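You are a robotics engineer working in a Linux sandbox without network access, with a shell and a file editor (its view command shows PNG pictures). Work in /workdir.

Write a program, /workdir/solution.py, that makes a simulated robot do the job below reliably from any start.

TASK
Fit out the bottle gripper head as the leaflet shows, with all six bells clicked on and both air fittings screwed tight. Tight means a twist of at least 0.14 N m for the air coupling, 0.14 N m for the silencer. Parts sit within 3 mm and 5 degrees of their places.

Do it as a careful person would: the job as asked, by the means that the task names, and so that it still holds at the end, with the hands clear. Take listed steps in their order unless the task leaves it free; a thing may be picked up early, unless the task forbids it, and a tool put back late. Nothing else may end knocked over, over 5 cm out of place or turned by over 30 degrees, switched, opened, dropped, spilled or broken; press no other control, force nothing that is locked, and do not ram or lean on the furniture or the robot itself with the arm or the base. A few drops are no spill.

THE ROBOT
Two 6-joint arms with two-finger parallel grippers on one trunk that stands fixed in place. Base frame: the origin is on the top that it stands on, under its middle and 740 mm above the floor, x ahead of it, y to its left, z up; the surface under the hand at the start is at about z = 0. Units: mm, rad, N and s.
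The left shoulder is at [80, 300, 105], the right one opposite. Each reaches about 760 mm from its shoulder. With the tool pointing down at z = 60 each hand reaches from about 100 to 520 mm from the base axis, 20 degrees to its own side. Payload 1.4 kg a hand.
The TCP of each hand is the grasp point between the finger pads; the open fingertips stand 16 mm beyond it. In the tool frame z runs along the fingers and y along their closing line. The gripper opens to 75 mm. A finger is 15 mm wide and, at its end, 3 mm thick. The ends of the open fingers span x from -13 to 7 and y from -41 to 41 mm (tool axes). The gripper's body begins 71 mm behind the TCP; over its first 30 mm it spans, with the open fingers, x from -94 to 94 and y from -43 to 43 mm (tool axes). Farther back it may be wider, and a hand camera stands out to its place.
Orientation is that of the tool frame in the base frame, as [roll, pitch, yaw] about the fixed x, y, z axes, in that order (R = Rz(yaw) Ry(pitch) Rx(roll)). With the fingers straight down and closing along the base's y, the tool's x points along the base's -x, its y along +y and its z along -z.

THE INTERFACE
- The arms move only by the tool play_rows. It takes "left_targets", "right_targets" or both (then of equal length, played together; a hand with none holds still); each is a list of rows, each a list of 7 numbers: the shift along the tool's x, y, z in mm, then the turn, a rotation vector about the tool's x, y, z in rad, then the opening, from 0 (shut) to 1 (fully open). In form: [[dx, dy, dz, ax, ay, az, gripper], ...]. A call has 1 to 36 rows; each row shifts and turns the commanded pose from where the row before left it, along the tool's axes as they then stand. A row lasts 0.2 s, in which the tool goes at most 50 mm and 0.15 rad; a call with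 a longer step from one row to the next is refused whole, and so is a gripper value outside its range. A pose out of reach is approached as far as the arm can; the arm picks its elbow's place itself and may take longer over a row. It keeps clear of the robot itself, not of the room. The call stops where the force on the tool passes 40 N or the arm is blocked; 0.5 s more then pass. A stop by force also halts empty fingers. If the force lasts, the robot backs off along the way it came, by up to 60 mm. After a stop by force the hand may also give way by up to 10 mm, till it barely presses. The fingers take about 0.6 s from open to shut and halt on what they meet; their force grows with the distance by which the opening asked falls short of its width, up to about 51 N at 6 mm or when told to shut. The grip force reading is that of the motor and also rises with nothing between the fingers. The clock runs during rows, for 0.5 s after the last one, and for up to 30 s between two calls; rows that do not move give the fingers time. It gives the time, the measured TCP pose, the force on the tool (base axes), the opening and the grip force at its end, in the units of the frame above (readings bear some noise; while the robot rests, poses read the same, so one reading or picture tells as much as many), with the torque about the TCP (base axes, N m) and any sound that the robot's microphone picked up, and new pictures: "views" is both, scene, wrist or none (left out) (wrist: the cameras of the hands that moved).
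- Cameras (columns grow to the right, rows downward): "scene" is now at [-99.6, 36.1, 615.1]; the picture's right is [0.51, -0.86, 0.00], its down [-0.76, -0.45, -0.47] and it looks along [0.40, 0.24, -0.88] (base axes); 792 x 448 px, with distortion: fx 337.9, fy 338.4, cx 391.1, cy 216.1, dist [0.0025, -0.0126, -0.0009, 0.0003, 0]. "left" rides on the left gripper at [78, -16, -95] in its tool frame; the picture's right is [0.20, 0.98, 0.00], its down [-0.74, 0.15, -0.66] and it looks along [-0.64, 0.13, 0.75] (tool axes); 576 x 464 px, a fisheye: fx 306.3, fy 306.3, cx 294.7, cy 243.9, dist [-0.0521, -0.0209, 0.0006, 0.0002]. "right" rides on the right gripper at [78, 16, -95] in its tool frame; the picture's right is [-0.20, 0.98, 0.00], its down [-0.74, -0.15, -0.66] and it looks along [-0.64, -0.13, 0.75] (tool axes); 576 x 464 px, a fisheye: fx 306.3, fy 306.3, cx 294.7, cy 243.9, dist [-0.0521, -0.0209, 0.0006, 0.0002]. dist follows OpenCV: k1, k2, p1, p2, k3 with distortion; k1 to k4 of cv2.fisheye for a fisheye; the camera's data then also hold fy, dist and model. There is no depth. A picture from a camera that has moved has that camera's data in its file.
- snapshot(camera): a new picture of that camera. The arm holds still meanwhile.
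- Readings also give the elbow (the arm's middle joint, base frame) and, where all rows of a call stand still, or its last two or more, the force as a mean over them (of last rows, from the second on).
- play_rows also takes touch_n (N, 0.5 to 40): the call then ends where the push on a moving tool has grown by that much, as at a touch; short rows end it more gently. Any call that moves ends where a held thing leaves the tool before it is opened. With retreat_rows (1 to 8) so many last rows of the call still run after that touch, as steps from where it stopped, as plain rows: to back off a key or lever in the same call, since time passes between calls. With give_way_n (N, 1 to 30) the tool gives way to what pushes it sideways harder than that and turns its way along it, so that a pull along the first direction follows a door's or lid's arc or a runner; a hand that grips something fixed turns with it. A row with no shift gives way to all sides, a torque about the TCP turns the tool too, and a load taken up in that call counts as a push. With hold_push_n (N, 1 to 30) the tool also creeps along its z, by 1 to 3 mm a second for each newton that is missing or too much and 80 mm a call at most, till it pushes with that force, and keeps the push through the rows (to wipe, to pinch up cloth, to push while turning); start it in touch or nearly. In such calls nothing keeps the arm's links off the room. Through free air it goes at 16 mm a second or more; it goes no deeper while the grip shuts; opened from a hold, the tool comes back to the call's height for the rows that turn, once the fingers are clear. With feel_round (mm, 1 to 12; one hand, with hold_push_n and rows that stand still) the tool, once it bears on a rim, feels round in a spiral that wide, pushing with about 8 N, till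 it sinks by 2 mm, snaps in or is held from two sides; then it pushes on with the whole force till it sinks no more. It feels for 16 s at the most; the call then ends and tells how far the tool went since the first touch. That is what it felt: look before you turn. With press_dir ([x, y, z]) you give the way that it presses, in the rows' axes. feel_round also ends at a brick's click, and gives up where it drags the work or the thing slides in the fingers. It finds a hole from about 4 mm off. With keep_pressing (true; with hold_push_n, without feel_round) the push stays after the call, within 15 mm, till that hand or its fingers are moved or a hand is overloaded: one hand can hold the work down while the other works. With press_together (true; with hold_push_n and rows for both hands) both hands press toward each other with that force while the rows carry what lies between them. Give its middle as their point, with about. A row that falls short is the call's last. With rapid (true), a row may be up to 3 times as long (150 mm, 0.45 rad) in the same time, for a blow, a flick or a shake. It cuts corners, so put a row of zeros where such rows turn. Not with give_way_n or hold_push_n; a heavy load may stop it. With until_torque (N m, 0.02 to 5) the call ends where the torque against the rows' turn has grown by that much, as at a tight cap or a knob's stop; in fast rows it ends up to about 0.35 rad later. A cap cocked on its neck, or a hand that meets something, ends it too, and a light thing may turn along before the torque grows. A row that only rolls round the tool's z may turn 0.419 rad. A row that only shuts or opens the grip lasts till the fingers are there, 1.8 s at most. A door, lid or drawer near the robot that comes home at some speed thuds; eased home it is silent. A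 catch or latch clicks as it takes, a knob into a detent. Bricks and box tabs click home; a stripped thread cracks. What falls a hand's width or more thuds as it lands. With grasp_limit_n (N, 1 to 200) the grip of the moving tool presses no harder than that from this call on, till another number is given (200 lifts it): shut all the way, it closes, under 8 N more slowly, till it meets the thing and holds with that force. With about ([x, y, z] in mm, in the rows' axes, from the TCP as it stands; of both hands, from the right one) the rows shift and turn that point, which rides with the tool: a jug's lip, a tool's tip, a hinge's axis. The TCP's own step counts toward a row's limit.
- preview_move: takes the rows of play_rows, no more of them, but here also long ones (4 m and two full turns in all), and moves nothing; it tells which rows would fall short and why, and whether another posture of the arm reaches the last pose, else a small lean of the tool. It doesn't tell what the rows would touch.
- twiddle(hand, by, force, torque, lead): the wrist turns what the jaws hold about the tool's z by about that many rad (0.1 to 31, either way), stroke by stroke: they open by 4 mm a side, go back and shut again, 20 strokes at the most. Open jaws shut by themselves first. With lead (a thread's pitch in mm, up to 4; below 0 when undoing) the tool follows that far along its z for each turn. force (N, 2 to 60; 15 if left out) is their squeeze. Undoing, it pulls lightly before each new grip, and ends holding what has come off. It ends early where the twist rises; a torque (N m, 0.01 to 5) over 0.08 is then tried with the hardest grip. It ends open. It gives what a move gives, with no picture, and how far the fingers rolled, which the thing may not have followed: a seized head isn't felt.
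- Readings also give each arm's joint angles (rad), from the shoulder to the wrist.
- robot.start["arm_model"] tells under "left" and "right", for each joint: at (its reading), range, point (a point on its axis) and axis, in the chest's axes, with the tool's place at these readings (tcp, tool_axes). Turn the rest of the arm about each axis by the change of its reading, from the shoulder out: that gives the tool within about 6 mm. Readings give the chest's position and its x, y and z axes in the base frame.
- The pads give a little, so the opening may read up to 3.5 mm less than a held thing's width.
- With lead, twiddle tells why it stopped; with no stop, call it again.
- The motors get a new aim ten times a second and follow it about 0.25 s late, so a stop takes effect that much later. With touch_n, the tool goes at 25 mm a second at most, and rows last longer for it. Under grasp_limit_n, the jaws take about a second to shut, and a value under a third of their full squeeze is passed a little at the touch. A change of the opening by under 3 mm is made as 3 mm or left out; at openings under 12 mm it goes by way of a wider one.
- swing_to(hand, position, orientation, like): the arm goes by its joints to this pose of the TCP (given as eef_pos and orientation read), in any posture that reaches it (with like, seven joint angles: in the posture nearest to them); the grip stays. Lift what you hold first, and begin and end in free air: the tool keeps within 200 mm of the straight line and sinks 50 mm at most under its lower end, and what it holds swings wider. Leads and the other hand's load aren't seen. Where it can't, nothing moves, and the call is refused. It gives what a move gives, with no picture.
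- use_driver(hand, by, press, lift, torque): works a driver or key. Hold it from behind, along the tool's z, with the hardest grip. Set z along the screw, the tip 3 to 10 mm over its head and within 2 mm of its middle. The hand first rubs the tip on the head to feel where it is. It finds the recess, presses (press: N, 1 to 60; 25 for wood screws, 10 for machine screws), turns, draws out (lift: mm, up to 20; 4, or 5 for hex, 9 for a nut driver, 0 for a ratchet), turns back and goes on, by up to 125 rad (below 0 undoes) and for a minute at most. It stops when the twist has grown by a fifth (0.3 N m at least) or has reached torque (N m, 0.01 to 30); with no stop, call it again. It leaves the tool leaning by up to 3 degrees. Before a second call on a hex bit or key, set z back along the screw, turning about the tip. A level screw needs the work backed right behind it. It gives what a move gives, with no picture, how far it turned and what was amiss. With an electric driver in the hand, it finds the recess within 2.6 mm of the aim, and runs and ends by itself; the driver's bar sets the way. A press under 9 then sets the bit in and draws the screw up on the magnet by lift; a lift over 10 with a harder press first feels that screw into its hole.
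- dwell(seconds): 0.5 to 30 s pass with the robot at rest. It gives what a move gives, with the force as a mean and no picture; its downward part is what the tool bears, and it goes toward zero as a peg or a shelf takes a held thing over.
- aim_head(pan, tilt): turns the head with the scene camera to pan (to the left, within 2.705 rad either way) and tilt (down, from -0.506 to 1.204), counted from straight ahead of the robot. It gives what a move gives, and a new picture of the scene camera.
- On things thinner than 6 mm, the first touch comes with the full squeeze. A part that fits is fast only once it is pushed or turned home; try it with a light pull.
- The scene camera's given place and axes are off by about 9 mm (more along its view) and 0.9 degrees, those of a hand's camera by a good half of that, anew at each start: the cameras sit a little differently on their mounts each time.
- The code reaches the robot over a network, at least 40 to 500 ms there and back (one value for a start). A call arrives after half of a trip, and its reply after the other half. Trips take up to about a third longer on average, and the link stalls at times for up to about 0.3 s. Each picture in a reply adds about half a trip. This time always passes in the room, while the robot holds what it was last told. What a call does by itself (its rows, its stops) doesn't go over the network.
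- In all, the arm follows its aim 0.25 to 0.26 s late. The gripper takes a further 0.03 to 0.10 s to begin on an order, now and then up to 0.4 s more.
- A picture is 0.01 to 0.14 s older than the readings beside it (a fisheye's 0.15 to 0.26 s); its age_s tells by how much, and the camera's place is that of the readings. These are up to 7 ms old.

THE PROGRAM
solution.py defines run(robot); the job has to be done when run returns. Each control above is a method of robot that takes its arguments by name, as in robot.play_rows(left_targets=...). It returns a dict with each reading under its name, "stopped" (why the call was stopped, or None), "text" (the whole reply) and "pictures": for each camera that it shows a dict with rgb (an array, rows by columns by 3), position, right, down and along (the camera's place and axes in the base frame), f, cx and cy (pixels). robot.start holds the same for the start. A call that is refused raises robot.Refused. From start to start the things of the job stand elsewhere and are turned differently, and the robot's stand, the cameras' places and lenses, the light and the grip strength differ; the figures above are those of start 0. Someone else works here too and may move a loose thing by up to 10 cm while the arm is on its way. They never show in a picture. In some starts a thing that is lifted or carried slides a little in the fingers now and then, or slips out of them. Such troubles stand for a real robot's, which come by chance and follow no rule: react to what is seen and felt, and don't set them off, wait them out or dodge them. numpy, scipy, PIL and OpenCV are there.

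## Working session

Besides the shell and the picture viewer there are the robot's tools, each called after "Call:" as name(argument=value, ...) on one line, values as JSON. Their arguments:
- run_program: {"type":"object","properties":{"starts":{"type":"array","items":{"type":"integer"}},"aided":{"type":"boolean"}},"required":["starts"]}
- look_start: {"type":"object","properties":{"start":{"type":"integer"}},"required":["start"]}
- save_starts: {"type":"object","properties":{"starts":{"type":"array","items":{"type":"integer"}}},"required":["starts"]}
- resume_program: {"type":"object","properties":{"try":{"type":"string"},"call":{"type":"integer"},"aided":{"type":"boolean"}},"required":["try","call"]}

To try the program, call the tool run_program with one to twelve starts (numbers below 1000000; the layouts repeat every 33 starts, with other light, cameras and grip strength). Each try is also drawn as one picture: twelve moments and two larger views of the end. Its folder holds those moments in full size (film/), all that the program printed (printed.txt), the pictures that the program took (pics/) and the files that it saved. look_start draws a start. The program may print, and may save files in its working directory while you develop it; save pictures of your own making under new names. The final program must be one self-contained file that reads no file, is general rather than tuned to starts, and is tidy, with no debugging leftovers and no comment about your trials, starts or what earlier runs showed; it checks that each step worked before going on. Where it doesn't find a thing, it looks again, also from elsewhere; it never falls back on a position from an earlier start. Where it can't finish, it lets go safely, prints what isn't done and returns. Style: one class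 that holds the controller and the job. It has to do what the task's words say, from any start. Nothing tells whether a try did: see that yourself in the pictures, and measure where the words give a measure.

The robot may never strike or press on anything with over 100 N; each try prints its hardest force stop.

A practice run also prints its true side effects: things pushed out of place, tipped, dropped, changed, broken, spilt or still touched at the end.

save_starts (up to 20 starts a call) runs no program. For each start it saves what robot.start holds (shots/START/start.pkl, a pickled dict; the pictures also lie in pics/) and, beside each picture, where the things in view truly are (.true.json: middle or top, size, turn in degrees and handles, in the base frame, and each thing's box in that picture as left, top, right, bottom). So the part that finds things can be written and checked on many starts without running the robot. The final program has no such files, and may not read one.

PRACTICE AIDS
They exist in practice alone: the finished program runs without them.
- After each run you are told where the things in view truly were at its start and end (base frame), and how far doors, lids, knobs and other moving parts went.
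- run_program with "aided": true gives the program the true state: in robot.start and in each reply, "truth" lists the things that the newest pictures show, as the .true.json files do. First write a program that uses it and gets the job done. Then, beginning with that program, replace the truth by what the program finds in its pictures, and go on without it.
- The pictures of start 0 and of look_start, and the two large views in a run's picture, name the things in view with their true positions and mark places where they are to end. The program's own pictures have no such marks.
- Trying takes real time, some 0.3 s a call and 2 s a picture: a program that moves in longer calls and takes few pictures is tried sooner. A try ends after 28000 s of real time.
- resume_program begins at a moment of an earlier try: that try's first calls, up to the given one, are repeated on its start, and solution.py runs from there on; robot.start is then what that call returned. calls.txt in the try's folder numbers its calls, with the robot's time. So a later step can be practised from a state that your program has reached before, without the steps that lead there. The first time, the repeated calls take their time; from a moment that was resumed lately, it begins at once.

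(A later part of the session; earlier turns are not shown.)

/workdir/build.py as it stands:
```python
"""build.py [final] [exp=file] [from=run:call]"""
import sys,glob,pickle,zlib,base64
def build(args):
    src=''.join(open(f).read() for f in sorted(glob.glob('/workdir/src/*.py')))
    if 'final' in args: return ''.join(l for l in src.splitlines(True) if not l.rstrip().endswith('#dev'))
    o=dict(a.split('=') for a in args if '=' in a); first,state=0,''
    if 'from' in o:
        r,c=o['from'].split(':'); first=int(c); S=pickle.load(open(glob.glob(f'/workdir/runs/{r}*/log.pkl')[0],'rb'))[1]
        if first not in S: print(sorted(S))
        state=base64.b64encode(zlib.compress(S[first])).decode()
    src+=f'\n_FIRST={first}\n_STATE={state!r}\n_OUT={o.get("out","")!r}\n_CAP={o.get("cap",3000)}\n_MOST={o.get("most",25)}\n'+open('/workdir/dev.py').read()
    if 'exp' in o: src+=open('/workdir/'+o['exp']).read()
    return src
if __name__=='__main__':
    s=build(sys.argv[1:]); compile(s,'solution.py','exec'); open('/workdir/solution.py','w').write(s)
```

```bash
cd /workdir && cat src/a_head.py src/f_job.py src/z_run.py; cat dev.py
```

```text
"""Fits out the bottle gripper head: six pins, six sleeves, six bells, the air coupling, the silencer.

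The arms' readings are some degrees off, so each arm is first calibrated against the head's plate with
its own camera. Parts are then found by colour, measured by fitting their outlines, and steered home
by eye. Lengths are in mm, angles in rad; a pose is a 4 x 4 matrix.
"""
from itertools import product
from types import SimpleNamespace as Record

import cv2
import numpy as np
from scipy.spatial.transform import Rotation

# ---------------------------------------------------------------- the robot

SIDE = {"left": 1, "right": -1}
JOINT_LOW = np.array([-2.583, -1.536, 0.035, -1.536, 0.035, -2.059])
JOINT_HIGH = np.array([3.019, 2.059, 3.054, 1.536, 3.107, 2.059])
FULL_OPENING = 75.0
# A finger from its tip up: tool z, tool x of its swept back edge, thickness.
FINGER = np.array([(15.5, -5.2, 2.7), (5, -14, 4.6), (-4, -22, 6.3), (-13, -30, 8), (-30, -45, 15),
                   (-45, -65, 22), (-55, -88, 25), (-70, -90, 25)])
FINGER_FRONT = 6.0
PAD = 8.0  # tool z of the point between the pads that a part is gripped at
LOOKING, CRUISING = 80.0, 160.0  # heights of the tool for a close look at the table, and on its way
LEEWAY = 0.08
YAWS = np.arange(24) * np.pi / 12
LEANS = np.array([-0.62, -0.2, 0.0, 0.17, 0.35, 0.52, 0.68, 0.82])
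PARKED = np.array([-2.0, 0.0, 1.2, 1.4, 1.57, 0.0])
TUCKED = np.array([0.0, -0.3, 1.6, 1.4, 1.57, 0.0])
# Its outline as the hand's camera sees it, from the back edge round the tip: x, y beyond the pad, z.
FINGERTIP = np.array([(-22.17, 0.31, -3.96), (-5.21, 0.1, 14.74), (5.22, 0.25, 15.07), (6.01, 2.74, 15.08),
                      (5.88, 7.79, -12.29), (5.82, 21.51, -45.01)])
# An arm's errors: joint zeros, base shift and tilt, camera shift and tilt, sag of four joints per N m.
ARM_MEAN = np.r_[np.zeros(18), np.radians([0.03, 0.15, 0.2, 0.5])]
ARM_SPREAD = np.r_[np.radians([1.2, 1.2, 1.2, 2.5, 2.5, 2.5]), [12.0, 12.0, 4.0], np.radians([1.0, 1.2, 1.0]),
                   [3.5] * 3, np.radians([0.4] * 3), np.radians([0.06, 0.12, 0.3, 0.4])]

# The feet of the mast and of an arm as posts (x, y, radius, bore, top), and the mast as balls (x, y, z, radius).
MAST_FOOT = np.array([(0, 0, 54, 0, 15), (0, 0, 48, 0, 70), (0, 0, 30, 0, 130)])
ARM_FOOT = np.array([(0, 0, 50, 0, 160)] + [(0, y, 40, 0, 9) for y in (-68, -36, 36, 68)])
MAST = np.linspace((0, 0, 110, 20), (-160, 0, 560, 20), 18)

# ---------------------------------------------------------------- the kit

# The plate is bolted to a bench that stands before a wall; the bench's corners in the plate's frame.
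BENCH = np.array([(-375, -650), (475, 650)])
PLATE_HALF = (74.2, 169.3)
PLATE_TOP = 33.7
RIM_TOP = 57.9
PORT_TOP = 38.6
STUD_TOP = 50.1
SOCKETS = [np.array([x, y, 0.0]) for x in (41.26, -41.26) for y in (82.52, 0.0, -82.52)]
FEET = [(x, y, 20, 0, 18) for x in (86, -86) for y in (117, -117)]
# Radius, bore and top of the posts that a socket makes: empty, with its pin, its sleeve, its bell.
STACKS = ([(23, 20, RIM_TOP)], [(23, 20, RIM_TOP), (7, 0, 70)], [(23, 0, RIM_TOP), (19, 0, 73)], [(27, 23, 96), (27, 0, 84)])
PORTS = {"coupling": np.array([0.0, 146.0, 0.0]), "silencer": np.array([0.0, -146.0, 0.0])}

# An edge is sought in brightness (either way round) or where a colour, or darkness, ends.
BRIGHTNESS, BLUE, RED, YELLOW, GREEN, DARK = range(6)


def solid(colour, tubes=(), rings=(), walls=(), inner=()):
    """A turned body: tubes (r, bore, z0, z1) hide things; rings (r, z) and walls (r0, z0, r1, z1) give
    its outline, and inner rings (r, z) show as brightness edges."""
    return Record(colour=colour, tubes=tubes, rings=rings, walls=walls, inner=inner)


SOCKET = solid(BRIGHTNESS, [(22.5, 20.1, PLATE_TOP, RIM_TOP)], walls=[(22.9, 36, 22.9, 55)],
               inner=[(22.5, RIM_TOP), (20.1, RIM_TOP), (22.9, PLATE_TOP)])
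AIR_HOLE = solid(DARK, rings=[(2.75, 34.0)])
STUD = solid(YELLOW, [(4.9, 0, PORT_TOP, STUD_TOP)], [(4.9, STUD_TOP)], [(4.9, 41, 4.9, 48)])
PORT = {kind: solid(colour, [(15.8, 0, 34.0, PORT_TOP)], [(15.8, 34.0), (16.1, PORT_TOP)])
        for kind, colour in (("coupling", GREEN), ("silencer", DARK))}
# Seen from above, the rim of a pin's flange is too dark to show as blue.
PIN, PIN_FROM_ABOVE = ([solid(BLUE, [(18.85, 0, low, 4.2), (6.37, 0, 4.2, 33.5), (5, 0, 33.5, 35.6)],
                              [(18.85, low), (18.85, 4.2), (6.37, 33.5), (5, 35.6)], [(6.37, 7, 6.37, 32)])]
                       for low in (0.5, 3.6))
SHAPE = {
    "pin": PIN,
    "sleeve": [solid(RED, [(18.83, 15, 1.5, 4), (18, 15, 4, 30), (18.83, 15.9, 30, 32.6), (18, 15.9, 32.6, 33.9)],
                     [(18.83, 1.5), (18.83, 32.6)], [(18, 6, 18, 28)], [(15.9, 33.9)])],
    "bell": [solid(YELLOW, [(26.5, 24.15, 0.3, 49.25)], [(26.6, 0.3), (26.7, 49.25)],
                   [(26.55, 2, 26.55, 47)], [(24.15, 49.8)])],
    "coupling": [solid(GREEN, [(13.35, 0, 0.3, 22)], [(13.35, 0.3), (13.35, 22)], [(13.35, 2, 13.35, 20)]),
                 solid(YELLOW, [(6.9, 0, 22, 27.6), (4.8, 0, 27.6, 34.5), (5.6, 0, 34.5, 37.2), (4.3, 0, 37.2, 43.3)],
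                       [(6.9, 22), (6.9, 27.6), (5.6, 34.5), (5.6, 37.2), (4.3, 43.3)],
                       [(6.9, 23, 6.9, 26.7), (4.8, 29, 4.8, 33), (5.6, 35, 5.6, 36.7), (4.3, 38.5, 4.3, 42.3)],
                       [(4.35, 43.4)])],
    "silencer": [solid(DARK, [(13.35, 0, 0.3, 22)], [(13.35, 0.3), (13.35, 22)], [(13.35, 2, 13.35, 20)]),
                 solid(RED, [(10.9, 0, 22, 23), (9.4, 0, 23, 33), (7.9, 0, 33, 45)], [(11, 22.1), (7.9, 45)],
                       [(10.8, 23, 8, 43.8)], [(7.95, 45.1)])],
}


def grasp(height, width, aside=0.0, shut=0.0, squash=1.0, endwise=False):
    """A grip at some height of a part's axis, or so far aside of it, that shuts across the axis or along it: the
    width there, the opening that holds it, and the share of its width that a soft part then has."""
    return Record(height=height, width=width, aside=aside, shut=shut, squash=squash, endwise=endwise)


# For each kind of part: radius, height; height and radius of its coloured mark; its grips when standing and when
# lying; the height of its seat, and how far over that it is let go or rests, and comes clear; how far askew it may
# go in; its tilt and height when it lies. A soft sleeve stays round only when it is taken by its wall.
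PART = {
    "pin": Record(radius=19, height=36, mark=(10, 13), upright=grasp(28, 12.8), across=grasp(26, 12.8),
                  seat=34.0, rest=0.0, depth=25, askew=0.12, lying=(1.97, 19.0)),
    "sleeve": Record(radius=19, height=34, mark=(17, 20), upright=grasp(32, 5.0, aside=15.8),
                     across=grasp(17, 37.5, shut=22, squash=0.6),
                     seat=39.0, rest=5.0, depth=32, askew=0.04, lying=(1.571, 19.0)),
    "bell": Record(radius=27, height=50, mark=(25, 29), upright=grasp(36, 53.0), across=grasp(25, 53.0),
                   seat=46.2, rest=3.0, depth=27, askew=0.03, lying=(1.571, 27.0)),
    "coupling": Record(radius=14, height=44, mark=(11, 14), upright=grasp(16, 26.5), across=grasp(13, 26.5),
                       seat=39.8, rest=4.3, depth=10.8, askew=0.02, lying=(1.571, 13.6)),
    "silencer": Record(radius=14, height=48, mark=(34, 11), upright=grasp(16, 26.5), across=grasp(13, 26.5),
                       seat=39.8, rest=4.3, depth=10.8, askew=0.02, lying=(1.571, 13.6)),
}
# Further grips, for a part in a far or cramped spot.
ODD_GRASPS = {
    "pin": [grasp(2.1, 37.7), grasp(2.1, 4.2, aside=16, endwise=True)],
    "sleeve": [PART["sleeve"].upright, grasp(2, 5.0, aside=15.8)],
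    "bell": [grasp(40, 53.0), grasp(10, 53.0), grasp(24.8, 49.5, aside=22, endwise=True)],
    "coupling": [grasp(22, 44, endwise=True), grasp(38, 11)],
    "silencer": [grasp(24, 48, endwise=True), grasp(39, 17)],
}
BELL_GROOVES = 39.5, 4.0  # the height of two grooves near a bell's funnel, and their spacing
TIGHT = 0.25  # N m beyond the free-running twist, well over the 0.14 that is asked
PATIENCE = 36  # steps without a part mounted, after which the job is given up
LAYERS = ("pin", "sleeve", "bell")
# The leaflet stands behind the plate: half width, length, lean, and its usual place in the plate's frame.
LEAFLET_HALF, LEAFLET_LENGTH, LEAFLET_LEAN, LEAFLET_PLACE = 212.0, 301.0, 0.54, (243.0, 0.0, 0.0)


    def holding(self, hand):
        width = self.reply[hand + "_width"]
        return width > self.opening[hand] + 2 or width > 1.2 and self.reply[hand + "_finger_force"] > 2.5

    def see_held(self, view):
        """Measures how the part lies in the fingers; it may have slid or swung since it was gripped."""
        kind, tool = self.held.kind, self.tool(view.hand)
        pads = inverse(self.held.pose) @ pose((0, 0, PAD))

        def fit(swing, covariance):
            T = tool @ hinge(1, swing, (0, 0, PAD)) @ inverse(pads)
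            return fit_part(view, kind, T, seen_from(pads, covariance), squash=self.held.how.squash)

        firm = fit(0, spread(0.8, 0.6))
        fits = [firm, fit(0, spread([4, 1, 4], [1.5, 7, 2]))]
        if not any(fit and fit.score > 0.55 for fit in fits):
            fits += [fit(swing, spread([6, 1, 6], [1.5, 7, 2])) for swing in np.arange(-4, 5) * 0.3]
        best = max(filter(None, fits), key=lambda fit: fit.score + 0.05 * (fit is firm), default=None)
        say('  held', [f and round(float(f.score), 2) for f in fits], best and twist(inverse(pads) @ inverse(self.held.pose) @ inverse(tool) @ best.pose @ pads) * [1, 1, 1, 57, 57, 57])  #dev
        if best and best.score >= 0.45:
            self.held.pose = inverse(tool) @ right_way_up(view, kind, best.pose)

    # ------------------------------------------------------------ planning

    def tries(self, thing):
        """How often the hands have failed to take a thing from where it is."""
        return sum(alike(thing, other) for other in self.failures)

    def cheapest(self, hand, T, opening, room, ruled_out=False):
        """For grips (..., choices, 4, 4): the cost and tool pose of the best choice."""
        cost = np.where(ruled_out, np.inf, self.rate(hand, T.reshape(-1, 4, 4), opening, room, 14).reshape(T.shape[:-2]))
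        return cost.min(-1), np.take_along_axis(T, cost.argmin(-1)[..., None, None, None], -3)[..., 0, :, :]

    def grips(self, hand, thing):
        """For each lean, the cost and tool pose of the best grip on a thing; a finger fits into a bore only leaning outward."""
        how = grasp_for(thing.kind, thing.pose)
        if standing(thing.pose):
            T = pose(grip_point(how, thing.pose) - [0, 0, how.height]) @ standing_grips(hand, thing.kind, YAWS, LEANS[:, None])
        elif tilt(thing.pose) > 2.8:
            T = pose(grip_point(how, thing.pose)) @ leaning(YAWS, LEANS[:, None])
        else:
            T = lying_grips(thing.kind, thing.pose, LEANS)
        cost, T = self.cheapest(hand, T, wide_open(how), self.room(hand, thing), snagged(thing, how, T, wide_open(how)))
        return np.where(how.aside * LEANS < 0, np.inf, cost) + 3 * (hand != self.working) + 4 * self.tries(thing), T

    def fits(self, hand, kind, place):
        """For each lean, the cost and tool pose of the best way to seat a part; a fitting needs room to turn."""
        facts = PART[kind]
        T = pose(carry(self.plate, place + [0, 0, facts.seat])) @ standing_grips(hand, kind, YAWS, LEANS[:, None])
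        cost = self.rate(hand, T.reshape(-1, 4, 4), facts.upright.width + 10, self.room(hand, socket=place), facts.depth + 13)
        cost = cost.reshape(T.shape[:2])
        cost[(LEANS < -0.3) | (LEANS > 0.6) | (facts.upright.aside * LEANS < 0)] = np.inf
        if kind in PORTS:
            cost = np.min([np.mean([np.roll(cost, k, 1) for k in range(n + 1)], 0) + 24 / n for n in range(2, 8)], 0)
        return cost.min(1), T[np.arange(len(T)), cost.argmin(1)]

    def open_places(self, kind):
        if kind in PORTS:
            return [PORTS[kind]] * (kind not in self.fitted)
        return [place for place, stage in zip(SOCKETS, self.stages) if stage == LAYERS.index(kind)]

    def free_spots(self, thing, hands, count=40):
        """Free places on the table for a thing that suit these hands best."""
        spots = bench_spots(self.plate, 25, 90)
        gap = clearance(self.room(hands[0], thing), np.insert(spots, 3, 0, 1)[:, None]) - PART[thing.kind].radius
        awkward = sum(abs(np.linalg.norm(spots - shoulder(hand), axis=1) - 370) for hand in hands)
        awkward -= 2 * np.minimum(gap, 90) + np.minimum(inland(self.plate, spots), 260)
        awkward -= 2 * np.minimum(np.linalg.norm(spots + [30, 0, 0], axis=1), 260)
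        return spots[[k for k in np.argsort(awkward) if gap[k] > 20][:count]]

    def plan(self, kind):
        """The cheapest next carry for such a part: to its place if it can, or else to a better spot."""
        things = [thing for thing in self.things if thing.kind == kind]
        things = [thing for thing in things if over_plate(self.plate, middle(thing)) and middle(thing)[2] > PLATE_TOP] or things
        fits = {hand: [(place, *self.fits(hand, kind, place)) for place in self.open_places(kind)] for hand in SIDE}
        grips = [(hand, thing, *self.grips(hand, thing)) for thing in things for hand in SIDE]
        plans = []

        def best():
            return min((plan for plan in plans if np.isfinite(plan.cost)), key=lambda plan: plan.cost, default=None)

        for hand, thing, cost, T in grips:
            for place, fit_cost, goal in fits[hand] if standing(thing.pose) else ():
                k = np.argmin(cost + fit_cost)
                total = cost[k] + fit_cost[k] - np.linalg.norm(goal[k, :3, 3] - shoulder(hand)) / 40
                plans.append(errand(total, hand, thing, PART[kind].upright, T[k], goal[k], place))
        if not best() or best().cost > 8:
            seating = {hand: np.min([cost for _, cost, _ in fits[hand]], 0) for hand in SIDE}
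            for hand, thing, cost, T in sorted(grips, key=lambda grip: grip[2].min())[:2]:
                if np.isfinite(cost.min()):
                    plans += self.plans_aside(hand, thing, cost, T, seating)
        for way in self.plans_out, self.plans_clearing:
            for thing in sorted(things, key=self.tries):
                if not best():
                    plans += way(thing)
        return best()

    def plans_aside(self, hand, thing, grip_cost, grip, seating):
        """Ways to set a thing down where it can be seated from; it is stood up if need be, or first laid ready for that."""
        kind, how, plans = thing.kind, grasp_for(thing.kind, thing.pose), []
        mounter = min(SIDE, key=lambda other: seating[other].min())
        spots = self.free_spots(thing, [hand, mounter])
        onward = np.full(len(spots), 40.0)
        for other in SIDE:
            leans = np.isfinite(seating[other])
            if leans.any():
                yaws = np.arctan2(*(spots - shoulder(other))[:, 1::-1].T)[:, None, None] + [-1, -0.5, 0, 0.5, 1]
                T = pose(spots)[:, None, None] @ standing_grips(other, kind, yaws, LEANS[leans, None])
                cost = self.cheapest(other, T, wide_open(PART[kind].upright), self.room(other, thing))[0]
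                onward = np.minimum(onward, (cost + seating[other][leans]).min(1))
        onward += 60 * (np.linalg.norm((spots - middle(thing))[:, :2], axis=1) < 40) * standing(thing.pose)
        room = self.room(hand, thing)
        ready = self.free_spots(thing, [hand])[:20]
        for k in [k for k in np.argsort(grip_cost) if np.isfinite(grip_cost[k])]:
            in_hand = inverse(grip[k]) @ thing.pose
            tilts = tilt(leaning(0.0, LEANS) @ in_hand)
            raising = leaning(0.0, LEANS[np.argmin(tilts)])
            if tilts.min() < (0.8 if kind == "pin" else 0.3):
                T = set_downs(kind, how, in_hand, spots, YAWS[::2], raising)
                cost = self.rate(hand, T.reshape(-1, 4, 4), wide_open(how), room, 14).reshape(T.shape[:2]) + onward[:, None]
            elif len(plans) < 2 and tilts.min() < 2.1:
                T = set_downs(kind, how, in_hand, ready, YAWS, grip[k] if tilt(thing.pose) < 2.1 else raising)
                again = lying_grips(kind, T @ in_hand, LEANS[-1:])[:, :, 0, 0]
                cost = 50 + sum(self.rate(hand, A.reshape(-1, 4, 4), wide_open(how), room, 14) for A in (T, again))
            else:
                continue
            plans.append(errand(grip_cost[k] + cost.min(), hand, thing, how, grip[k], T.reshape(-1, 4, 4)[cost.argmin()]))
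            if standing(thing.pose) and sum(np.isfinite(plan.cost) for plan in plans) == 2:
                break
        return plans

    def odd_grip(self, hand, thing, how, room):
        """The cost and tool pose of the best of many random grips: from any side, a little askew or off-centre, barely open."""
        draw, count, opening = self.random.uniform, 40000, barely_open(how)
        turns, flips = draw(-np.pi, np.pi, (count, 2)), np.pi * (np.arange(count) % 2)
        for margin in 0.0, 0.03:
            askew, lift, shift = 0.6 * draw(-1, 1, count) ** 3, draw(0, 3, count), draw((-3, 0, -3), (6, 0, 0), (count, 3))
            T = thing.pose @ hinge(2, turns[:, 0]) @ hinge(0, how.endwise * np.pi / 2, (0, how.aside, how.height))
            T = T @ hinge(1, turns[:, 1]) @ hinge(2, flips + askew) @ hinge(2, 0 * flips, shift - [0, 0, PAD])
            T[:, 2, 3] += lift
            some = np.flatnonzero((T[:, 2, 2] < -0.35) & (abs(T[:, 2, 1]) < 0.6))
            some = some[leeway(self.aim(hand, T[some])) > margin][:7000]
            if not len(some):
                return np.inf, None
            again = self.random.choice(some, count)
            turns, flips = turns[again] + draw(-0.1, 0.1, (count, 2)), flips[again]
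        balls = self.balls(hand, T[some], self.aim(hand, T[some]), opening)
        some = some[(clearance(room, balls) > 0.6) & (balls[..., 2].min(1) > 3)][:2500]
        some = some[~snagged(thing, how, T[some], opening)][:900]
        cost = self.rate(hand, T[some], opening, room, 10, 0.4)
        cost += (askew[some] / 0.13) ** 2 + (T[some, 2, 1] / 0.3) ** 2 + lift[some] / 2 + ((shift[some] / 3) ** 2).sum(1)
        return (cost.min(), T[some[cost.argmin()]]) if len(some) else (np.inf, None)

    def plans_out(self, thing, keep_free=None):
        """Ways to draw a thing from a far or cramped spot, or from among some balls, to a free one."""
        plans = []
        for hand, how in product(SIDE, odd_grasps(thing.kind, thing.pose)):
            room = self.room(hand, thing)
            grip_cost, grip = self.odd_grip(hand, thing, how, room)
            if np.isfinite(grip_cost):
                spots = self.free_spots(thing, [hand], 150)
                spots = spots[np.linalg.norm(spots - middle(thing), axis=1) > 70]
                if keep_free is not None:
                    spots = spots[(np.linalg.norm(spots[:, None] + [0, 0, 40] - keep_free[:, :3], axis=2) - keep_free[:, 3]).min(1) > 60]
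                T = set_downs(thing.kind, how, inverse(grip) @ thing.pose, spots, YAWS, grip).reshape(-1, 4, 4)
                cost = self.rate(hand, T, barely_open(how), room, 10, 0.9) + np.repeat(np.arange(len(spots)) / 30, len(YAWS))
                plans += [errand(grip_cost + cost[k], hand, thing, how, grip, T[k], opening=barely_open(how)) for k in np.argsort(cost)[:1]]
        return plans

    def plans_clearing(self, thing):
        """Ways to move something that stands in the way to a thing."""
        plans = []
        for hand, how in product(SIDE, odd_grasps(thing.kind, thing.pose)):
            cost, grip = self.odd_grip(hand, thing, how, self.room(hand, *self.things))
            if np.isfinite(cost):
                path = self.ascents(hand, grip[None], 10)[0]
                swept = self.balls(hand, path, self.aim(hand, path), wide_open(how)).reshape(-1, 4)
                for other in self.things:
                    gap = np.linalg.norm(swept[:, :3] - middle(other), axis=1) - swept[:, 3]
                    if other is not thing and gap.min() < 1.4 * PART[other.kind].radius + 5:
                        plans += self.plans_out(other, swept)
        return plans



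def run(robot):
    Job(robot).work()


# ================= development hooks =================
import pickle as _pk, time as _tm, base64 as _b64, zlib as _zl, os as _os, traceback as _tb
np.set_printoptions(precision=2, suppress=True, linewidth=190)
_LOG = []
_N = [_FIRST]
_VIEW = [None]
_FITS = []
_MISHAPS = [0]
def say(*a):
    print(f'[{_N[0]}]', *a, flush=True)
def _flush():
    v = _VIEW[0]
    if v is not None and _FITS:
        im = cv2.resize(np.clip(v.rgb, 0, 255).astype(np.uint8)[:, :, ::-1], None, fx=2, fy=2, interpolation=cv2.INTER_CUBIC)
        for uv, hits, score in _FITS:
            if score < .45: continue
            for u, h in zip(uv, hits):
                cv2.circle(im, tuple(np.rint((u + .5) * 2 - .5).astype(int).tolist()), 1, (0, 255, 0) if h else (255, 0, 255), -1)
            cv2.putText(im, '%.2f' % score, tuple((uv.mean(0) * 2).astype(int).tolist()), 0, .5, (255, 255, 0), 1)
        cv2.imwrite(f'{_OUT}fit{v.n:04d}.jpg', im, [1, 80])
    _FITS.clear()
_develop = develop
def develop(p):
    _flush(); v = _develop(p); v.n = _N[0]; _VIEW[0] = v; return v
_locate = locate
def locate(view, *a):
    f = _locate(view, *a)
    if f is not None: _FITS.append((f.uv, f.hits, f.score))
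    return f
class Spy:
    def __init__(s, r): s.r = r; s.start = r.start; s.Refused = r.Refused; s.keep('start', {}, r.start)
    def keep(s, name, k, rep):
        d = {a: b for a, b in rep.items() if a != 'pictures'}
        d['pictures'] = {c: {a: b for a, b in p.items() if a != 'rgb'} for c, p in (rep.get('pictures') or {}).items()}
        _LOG.append((_N[0], name, k, d))
    def __getattr__(s, name):
        def f(**k):
            _N[0] += 1
            if _LOG[-1][3]['time'] > _CAP or _MISHAPS[0] > _MOST: raise KeyError('cap')
            rep = getattr(s.r, name)(**k); s.keep(name, k, rep)
            if rep.get('stopped') and 'changed by as much' not in rep['stopped']: say('stopped:', rep['stopped'][:150])
            if rep.get('heard') and rep['heard']!='snap': say('heard:', rep['heard'])
            return rep
        return f
_STATES = {}
def checkpoint(job):
    _STATES[_N[0]] = _pk.dumps({k: v for k, v in job.__dict__.items() if k not in ('robot', 'reply')})
def run(robot):
    job = Job(Spy(robot)); t = _tm.process_time(); t0 = _tm.time()
    if _STATE: job.__dict__.update(_pk.loads(_zl.decompress(_b64.b64decode(_STATE)))); Job.find_workplace = lambda s: None
    try:
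        (globals().get('experiment') or Job.work)(job)
    except Exception:
        print(_tb.format_exc())
    finally:
        _flush()
        _pk.dump((_LOG, _STATES), open(_OUT + 'log.pkl', 'wb'))
        say('cpu %.0f wall %.0f sim %.0f' % (_tm.process_time() - t, _tm.time() - t0, job.reply['time']))
def things(job):
    for k in PART: say(k,[(*t.pose[:3,3].round().astype(int).tolist(),int(np.degrees(tilt(t.pose))),int(t.distance)) for t in job.things if t.kind==k])
def arms(job,h):
    e=job.errors[h]; s=np.sqrt(np.diag(job.doubt[h])); k=np.r_[[57.3]*6,1,1,1,[57.3]*3,1,1,1,[57.3]*7]
    say(h,e*k,'\n   +-',s*k)
def rep(job,h,T,tag=''):
    r=job.reply; t=job.tool(h)
    say('  ',tag,'off',(t[:3,3]-T[:3,3]).round(1),np.degrees(twist(t@inverse(T))[3:]).round(1),'F',r[h+'_wrist_force'],'Mz',r[h+'_torque'][2],'w',r[h+'_width'],r[h+'_finger_force'],r.get('heard') or '','T' if r['stopped'] else '')
_out = open(_OUT + 'say.txt', 'w')
_print = print
def say(*a):
    _print(f'[{_N[0]}]', *a, file=_out, flush=True)
def print(*a):
    say('!!', *a); _MISHAPS[0] += 1
    if 'again' not in str(a[0]): _print(f'[{_N[0]}]', _MISHAPS[0] - 1, 'mishaps;', *[str(x)[-200:] for x in a], flush=True)
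```

```bash
cd /workdir && sed -e "s/^_LEFT.update(.*/_LEFT.update([{'bell': 3, 'coupling': 1}, {'bell': 2, 'silencer': 1}, {'bell': 3, 'silencer': 1}, {'pin': 1, 'sleeve': 1, 'bell': 2, 'coupling': 1}][int(_rng.integers(4))])/" x12.py > x13.py && grep -n "_LEFT.update" x13.py && python3 build.py exp=x13.py cap=2400 most=14 && cp -r src src_bak9 && echo ok
```

```text
5:_LEFT.update([{'bell': 3, 'coupling': 1}, {'bell': 2, 'silencer': 1}, {'bell': 3, 'silencer': 1}, {'pin': 1, 'sleeve': 1, 'bell': 2, 'coupling': 1}][int(_rng.integers(4))])
ok
```

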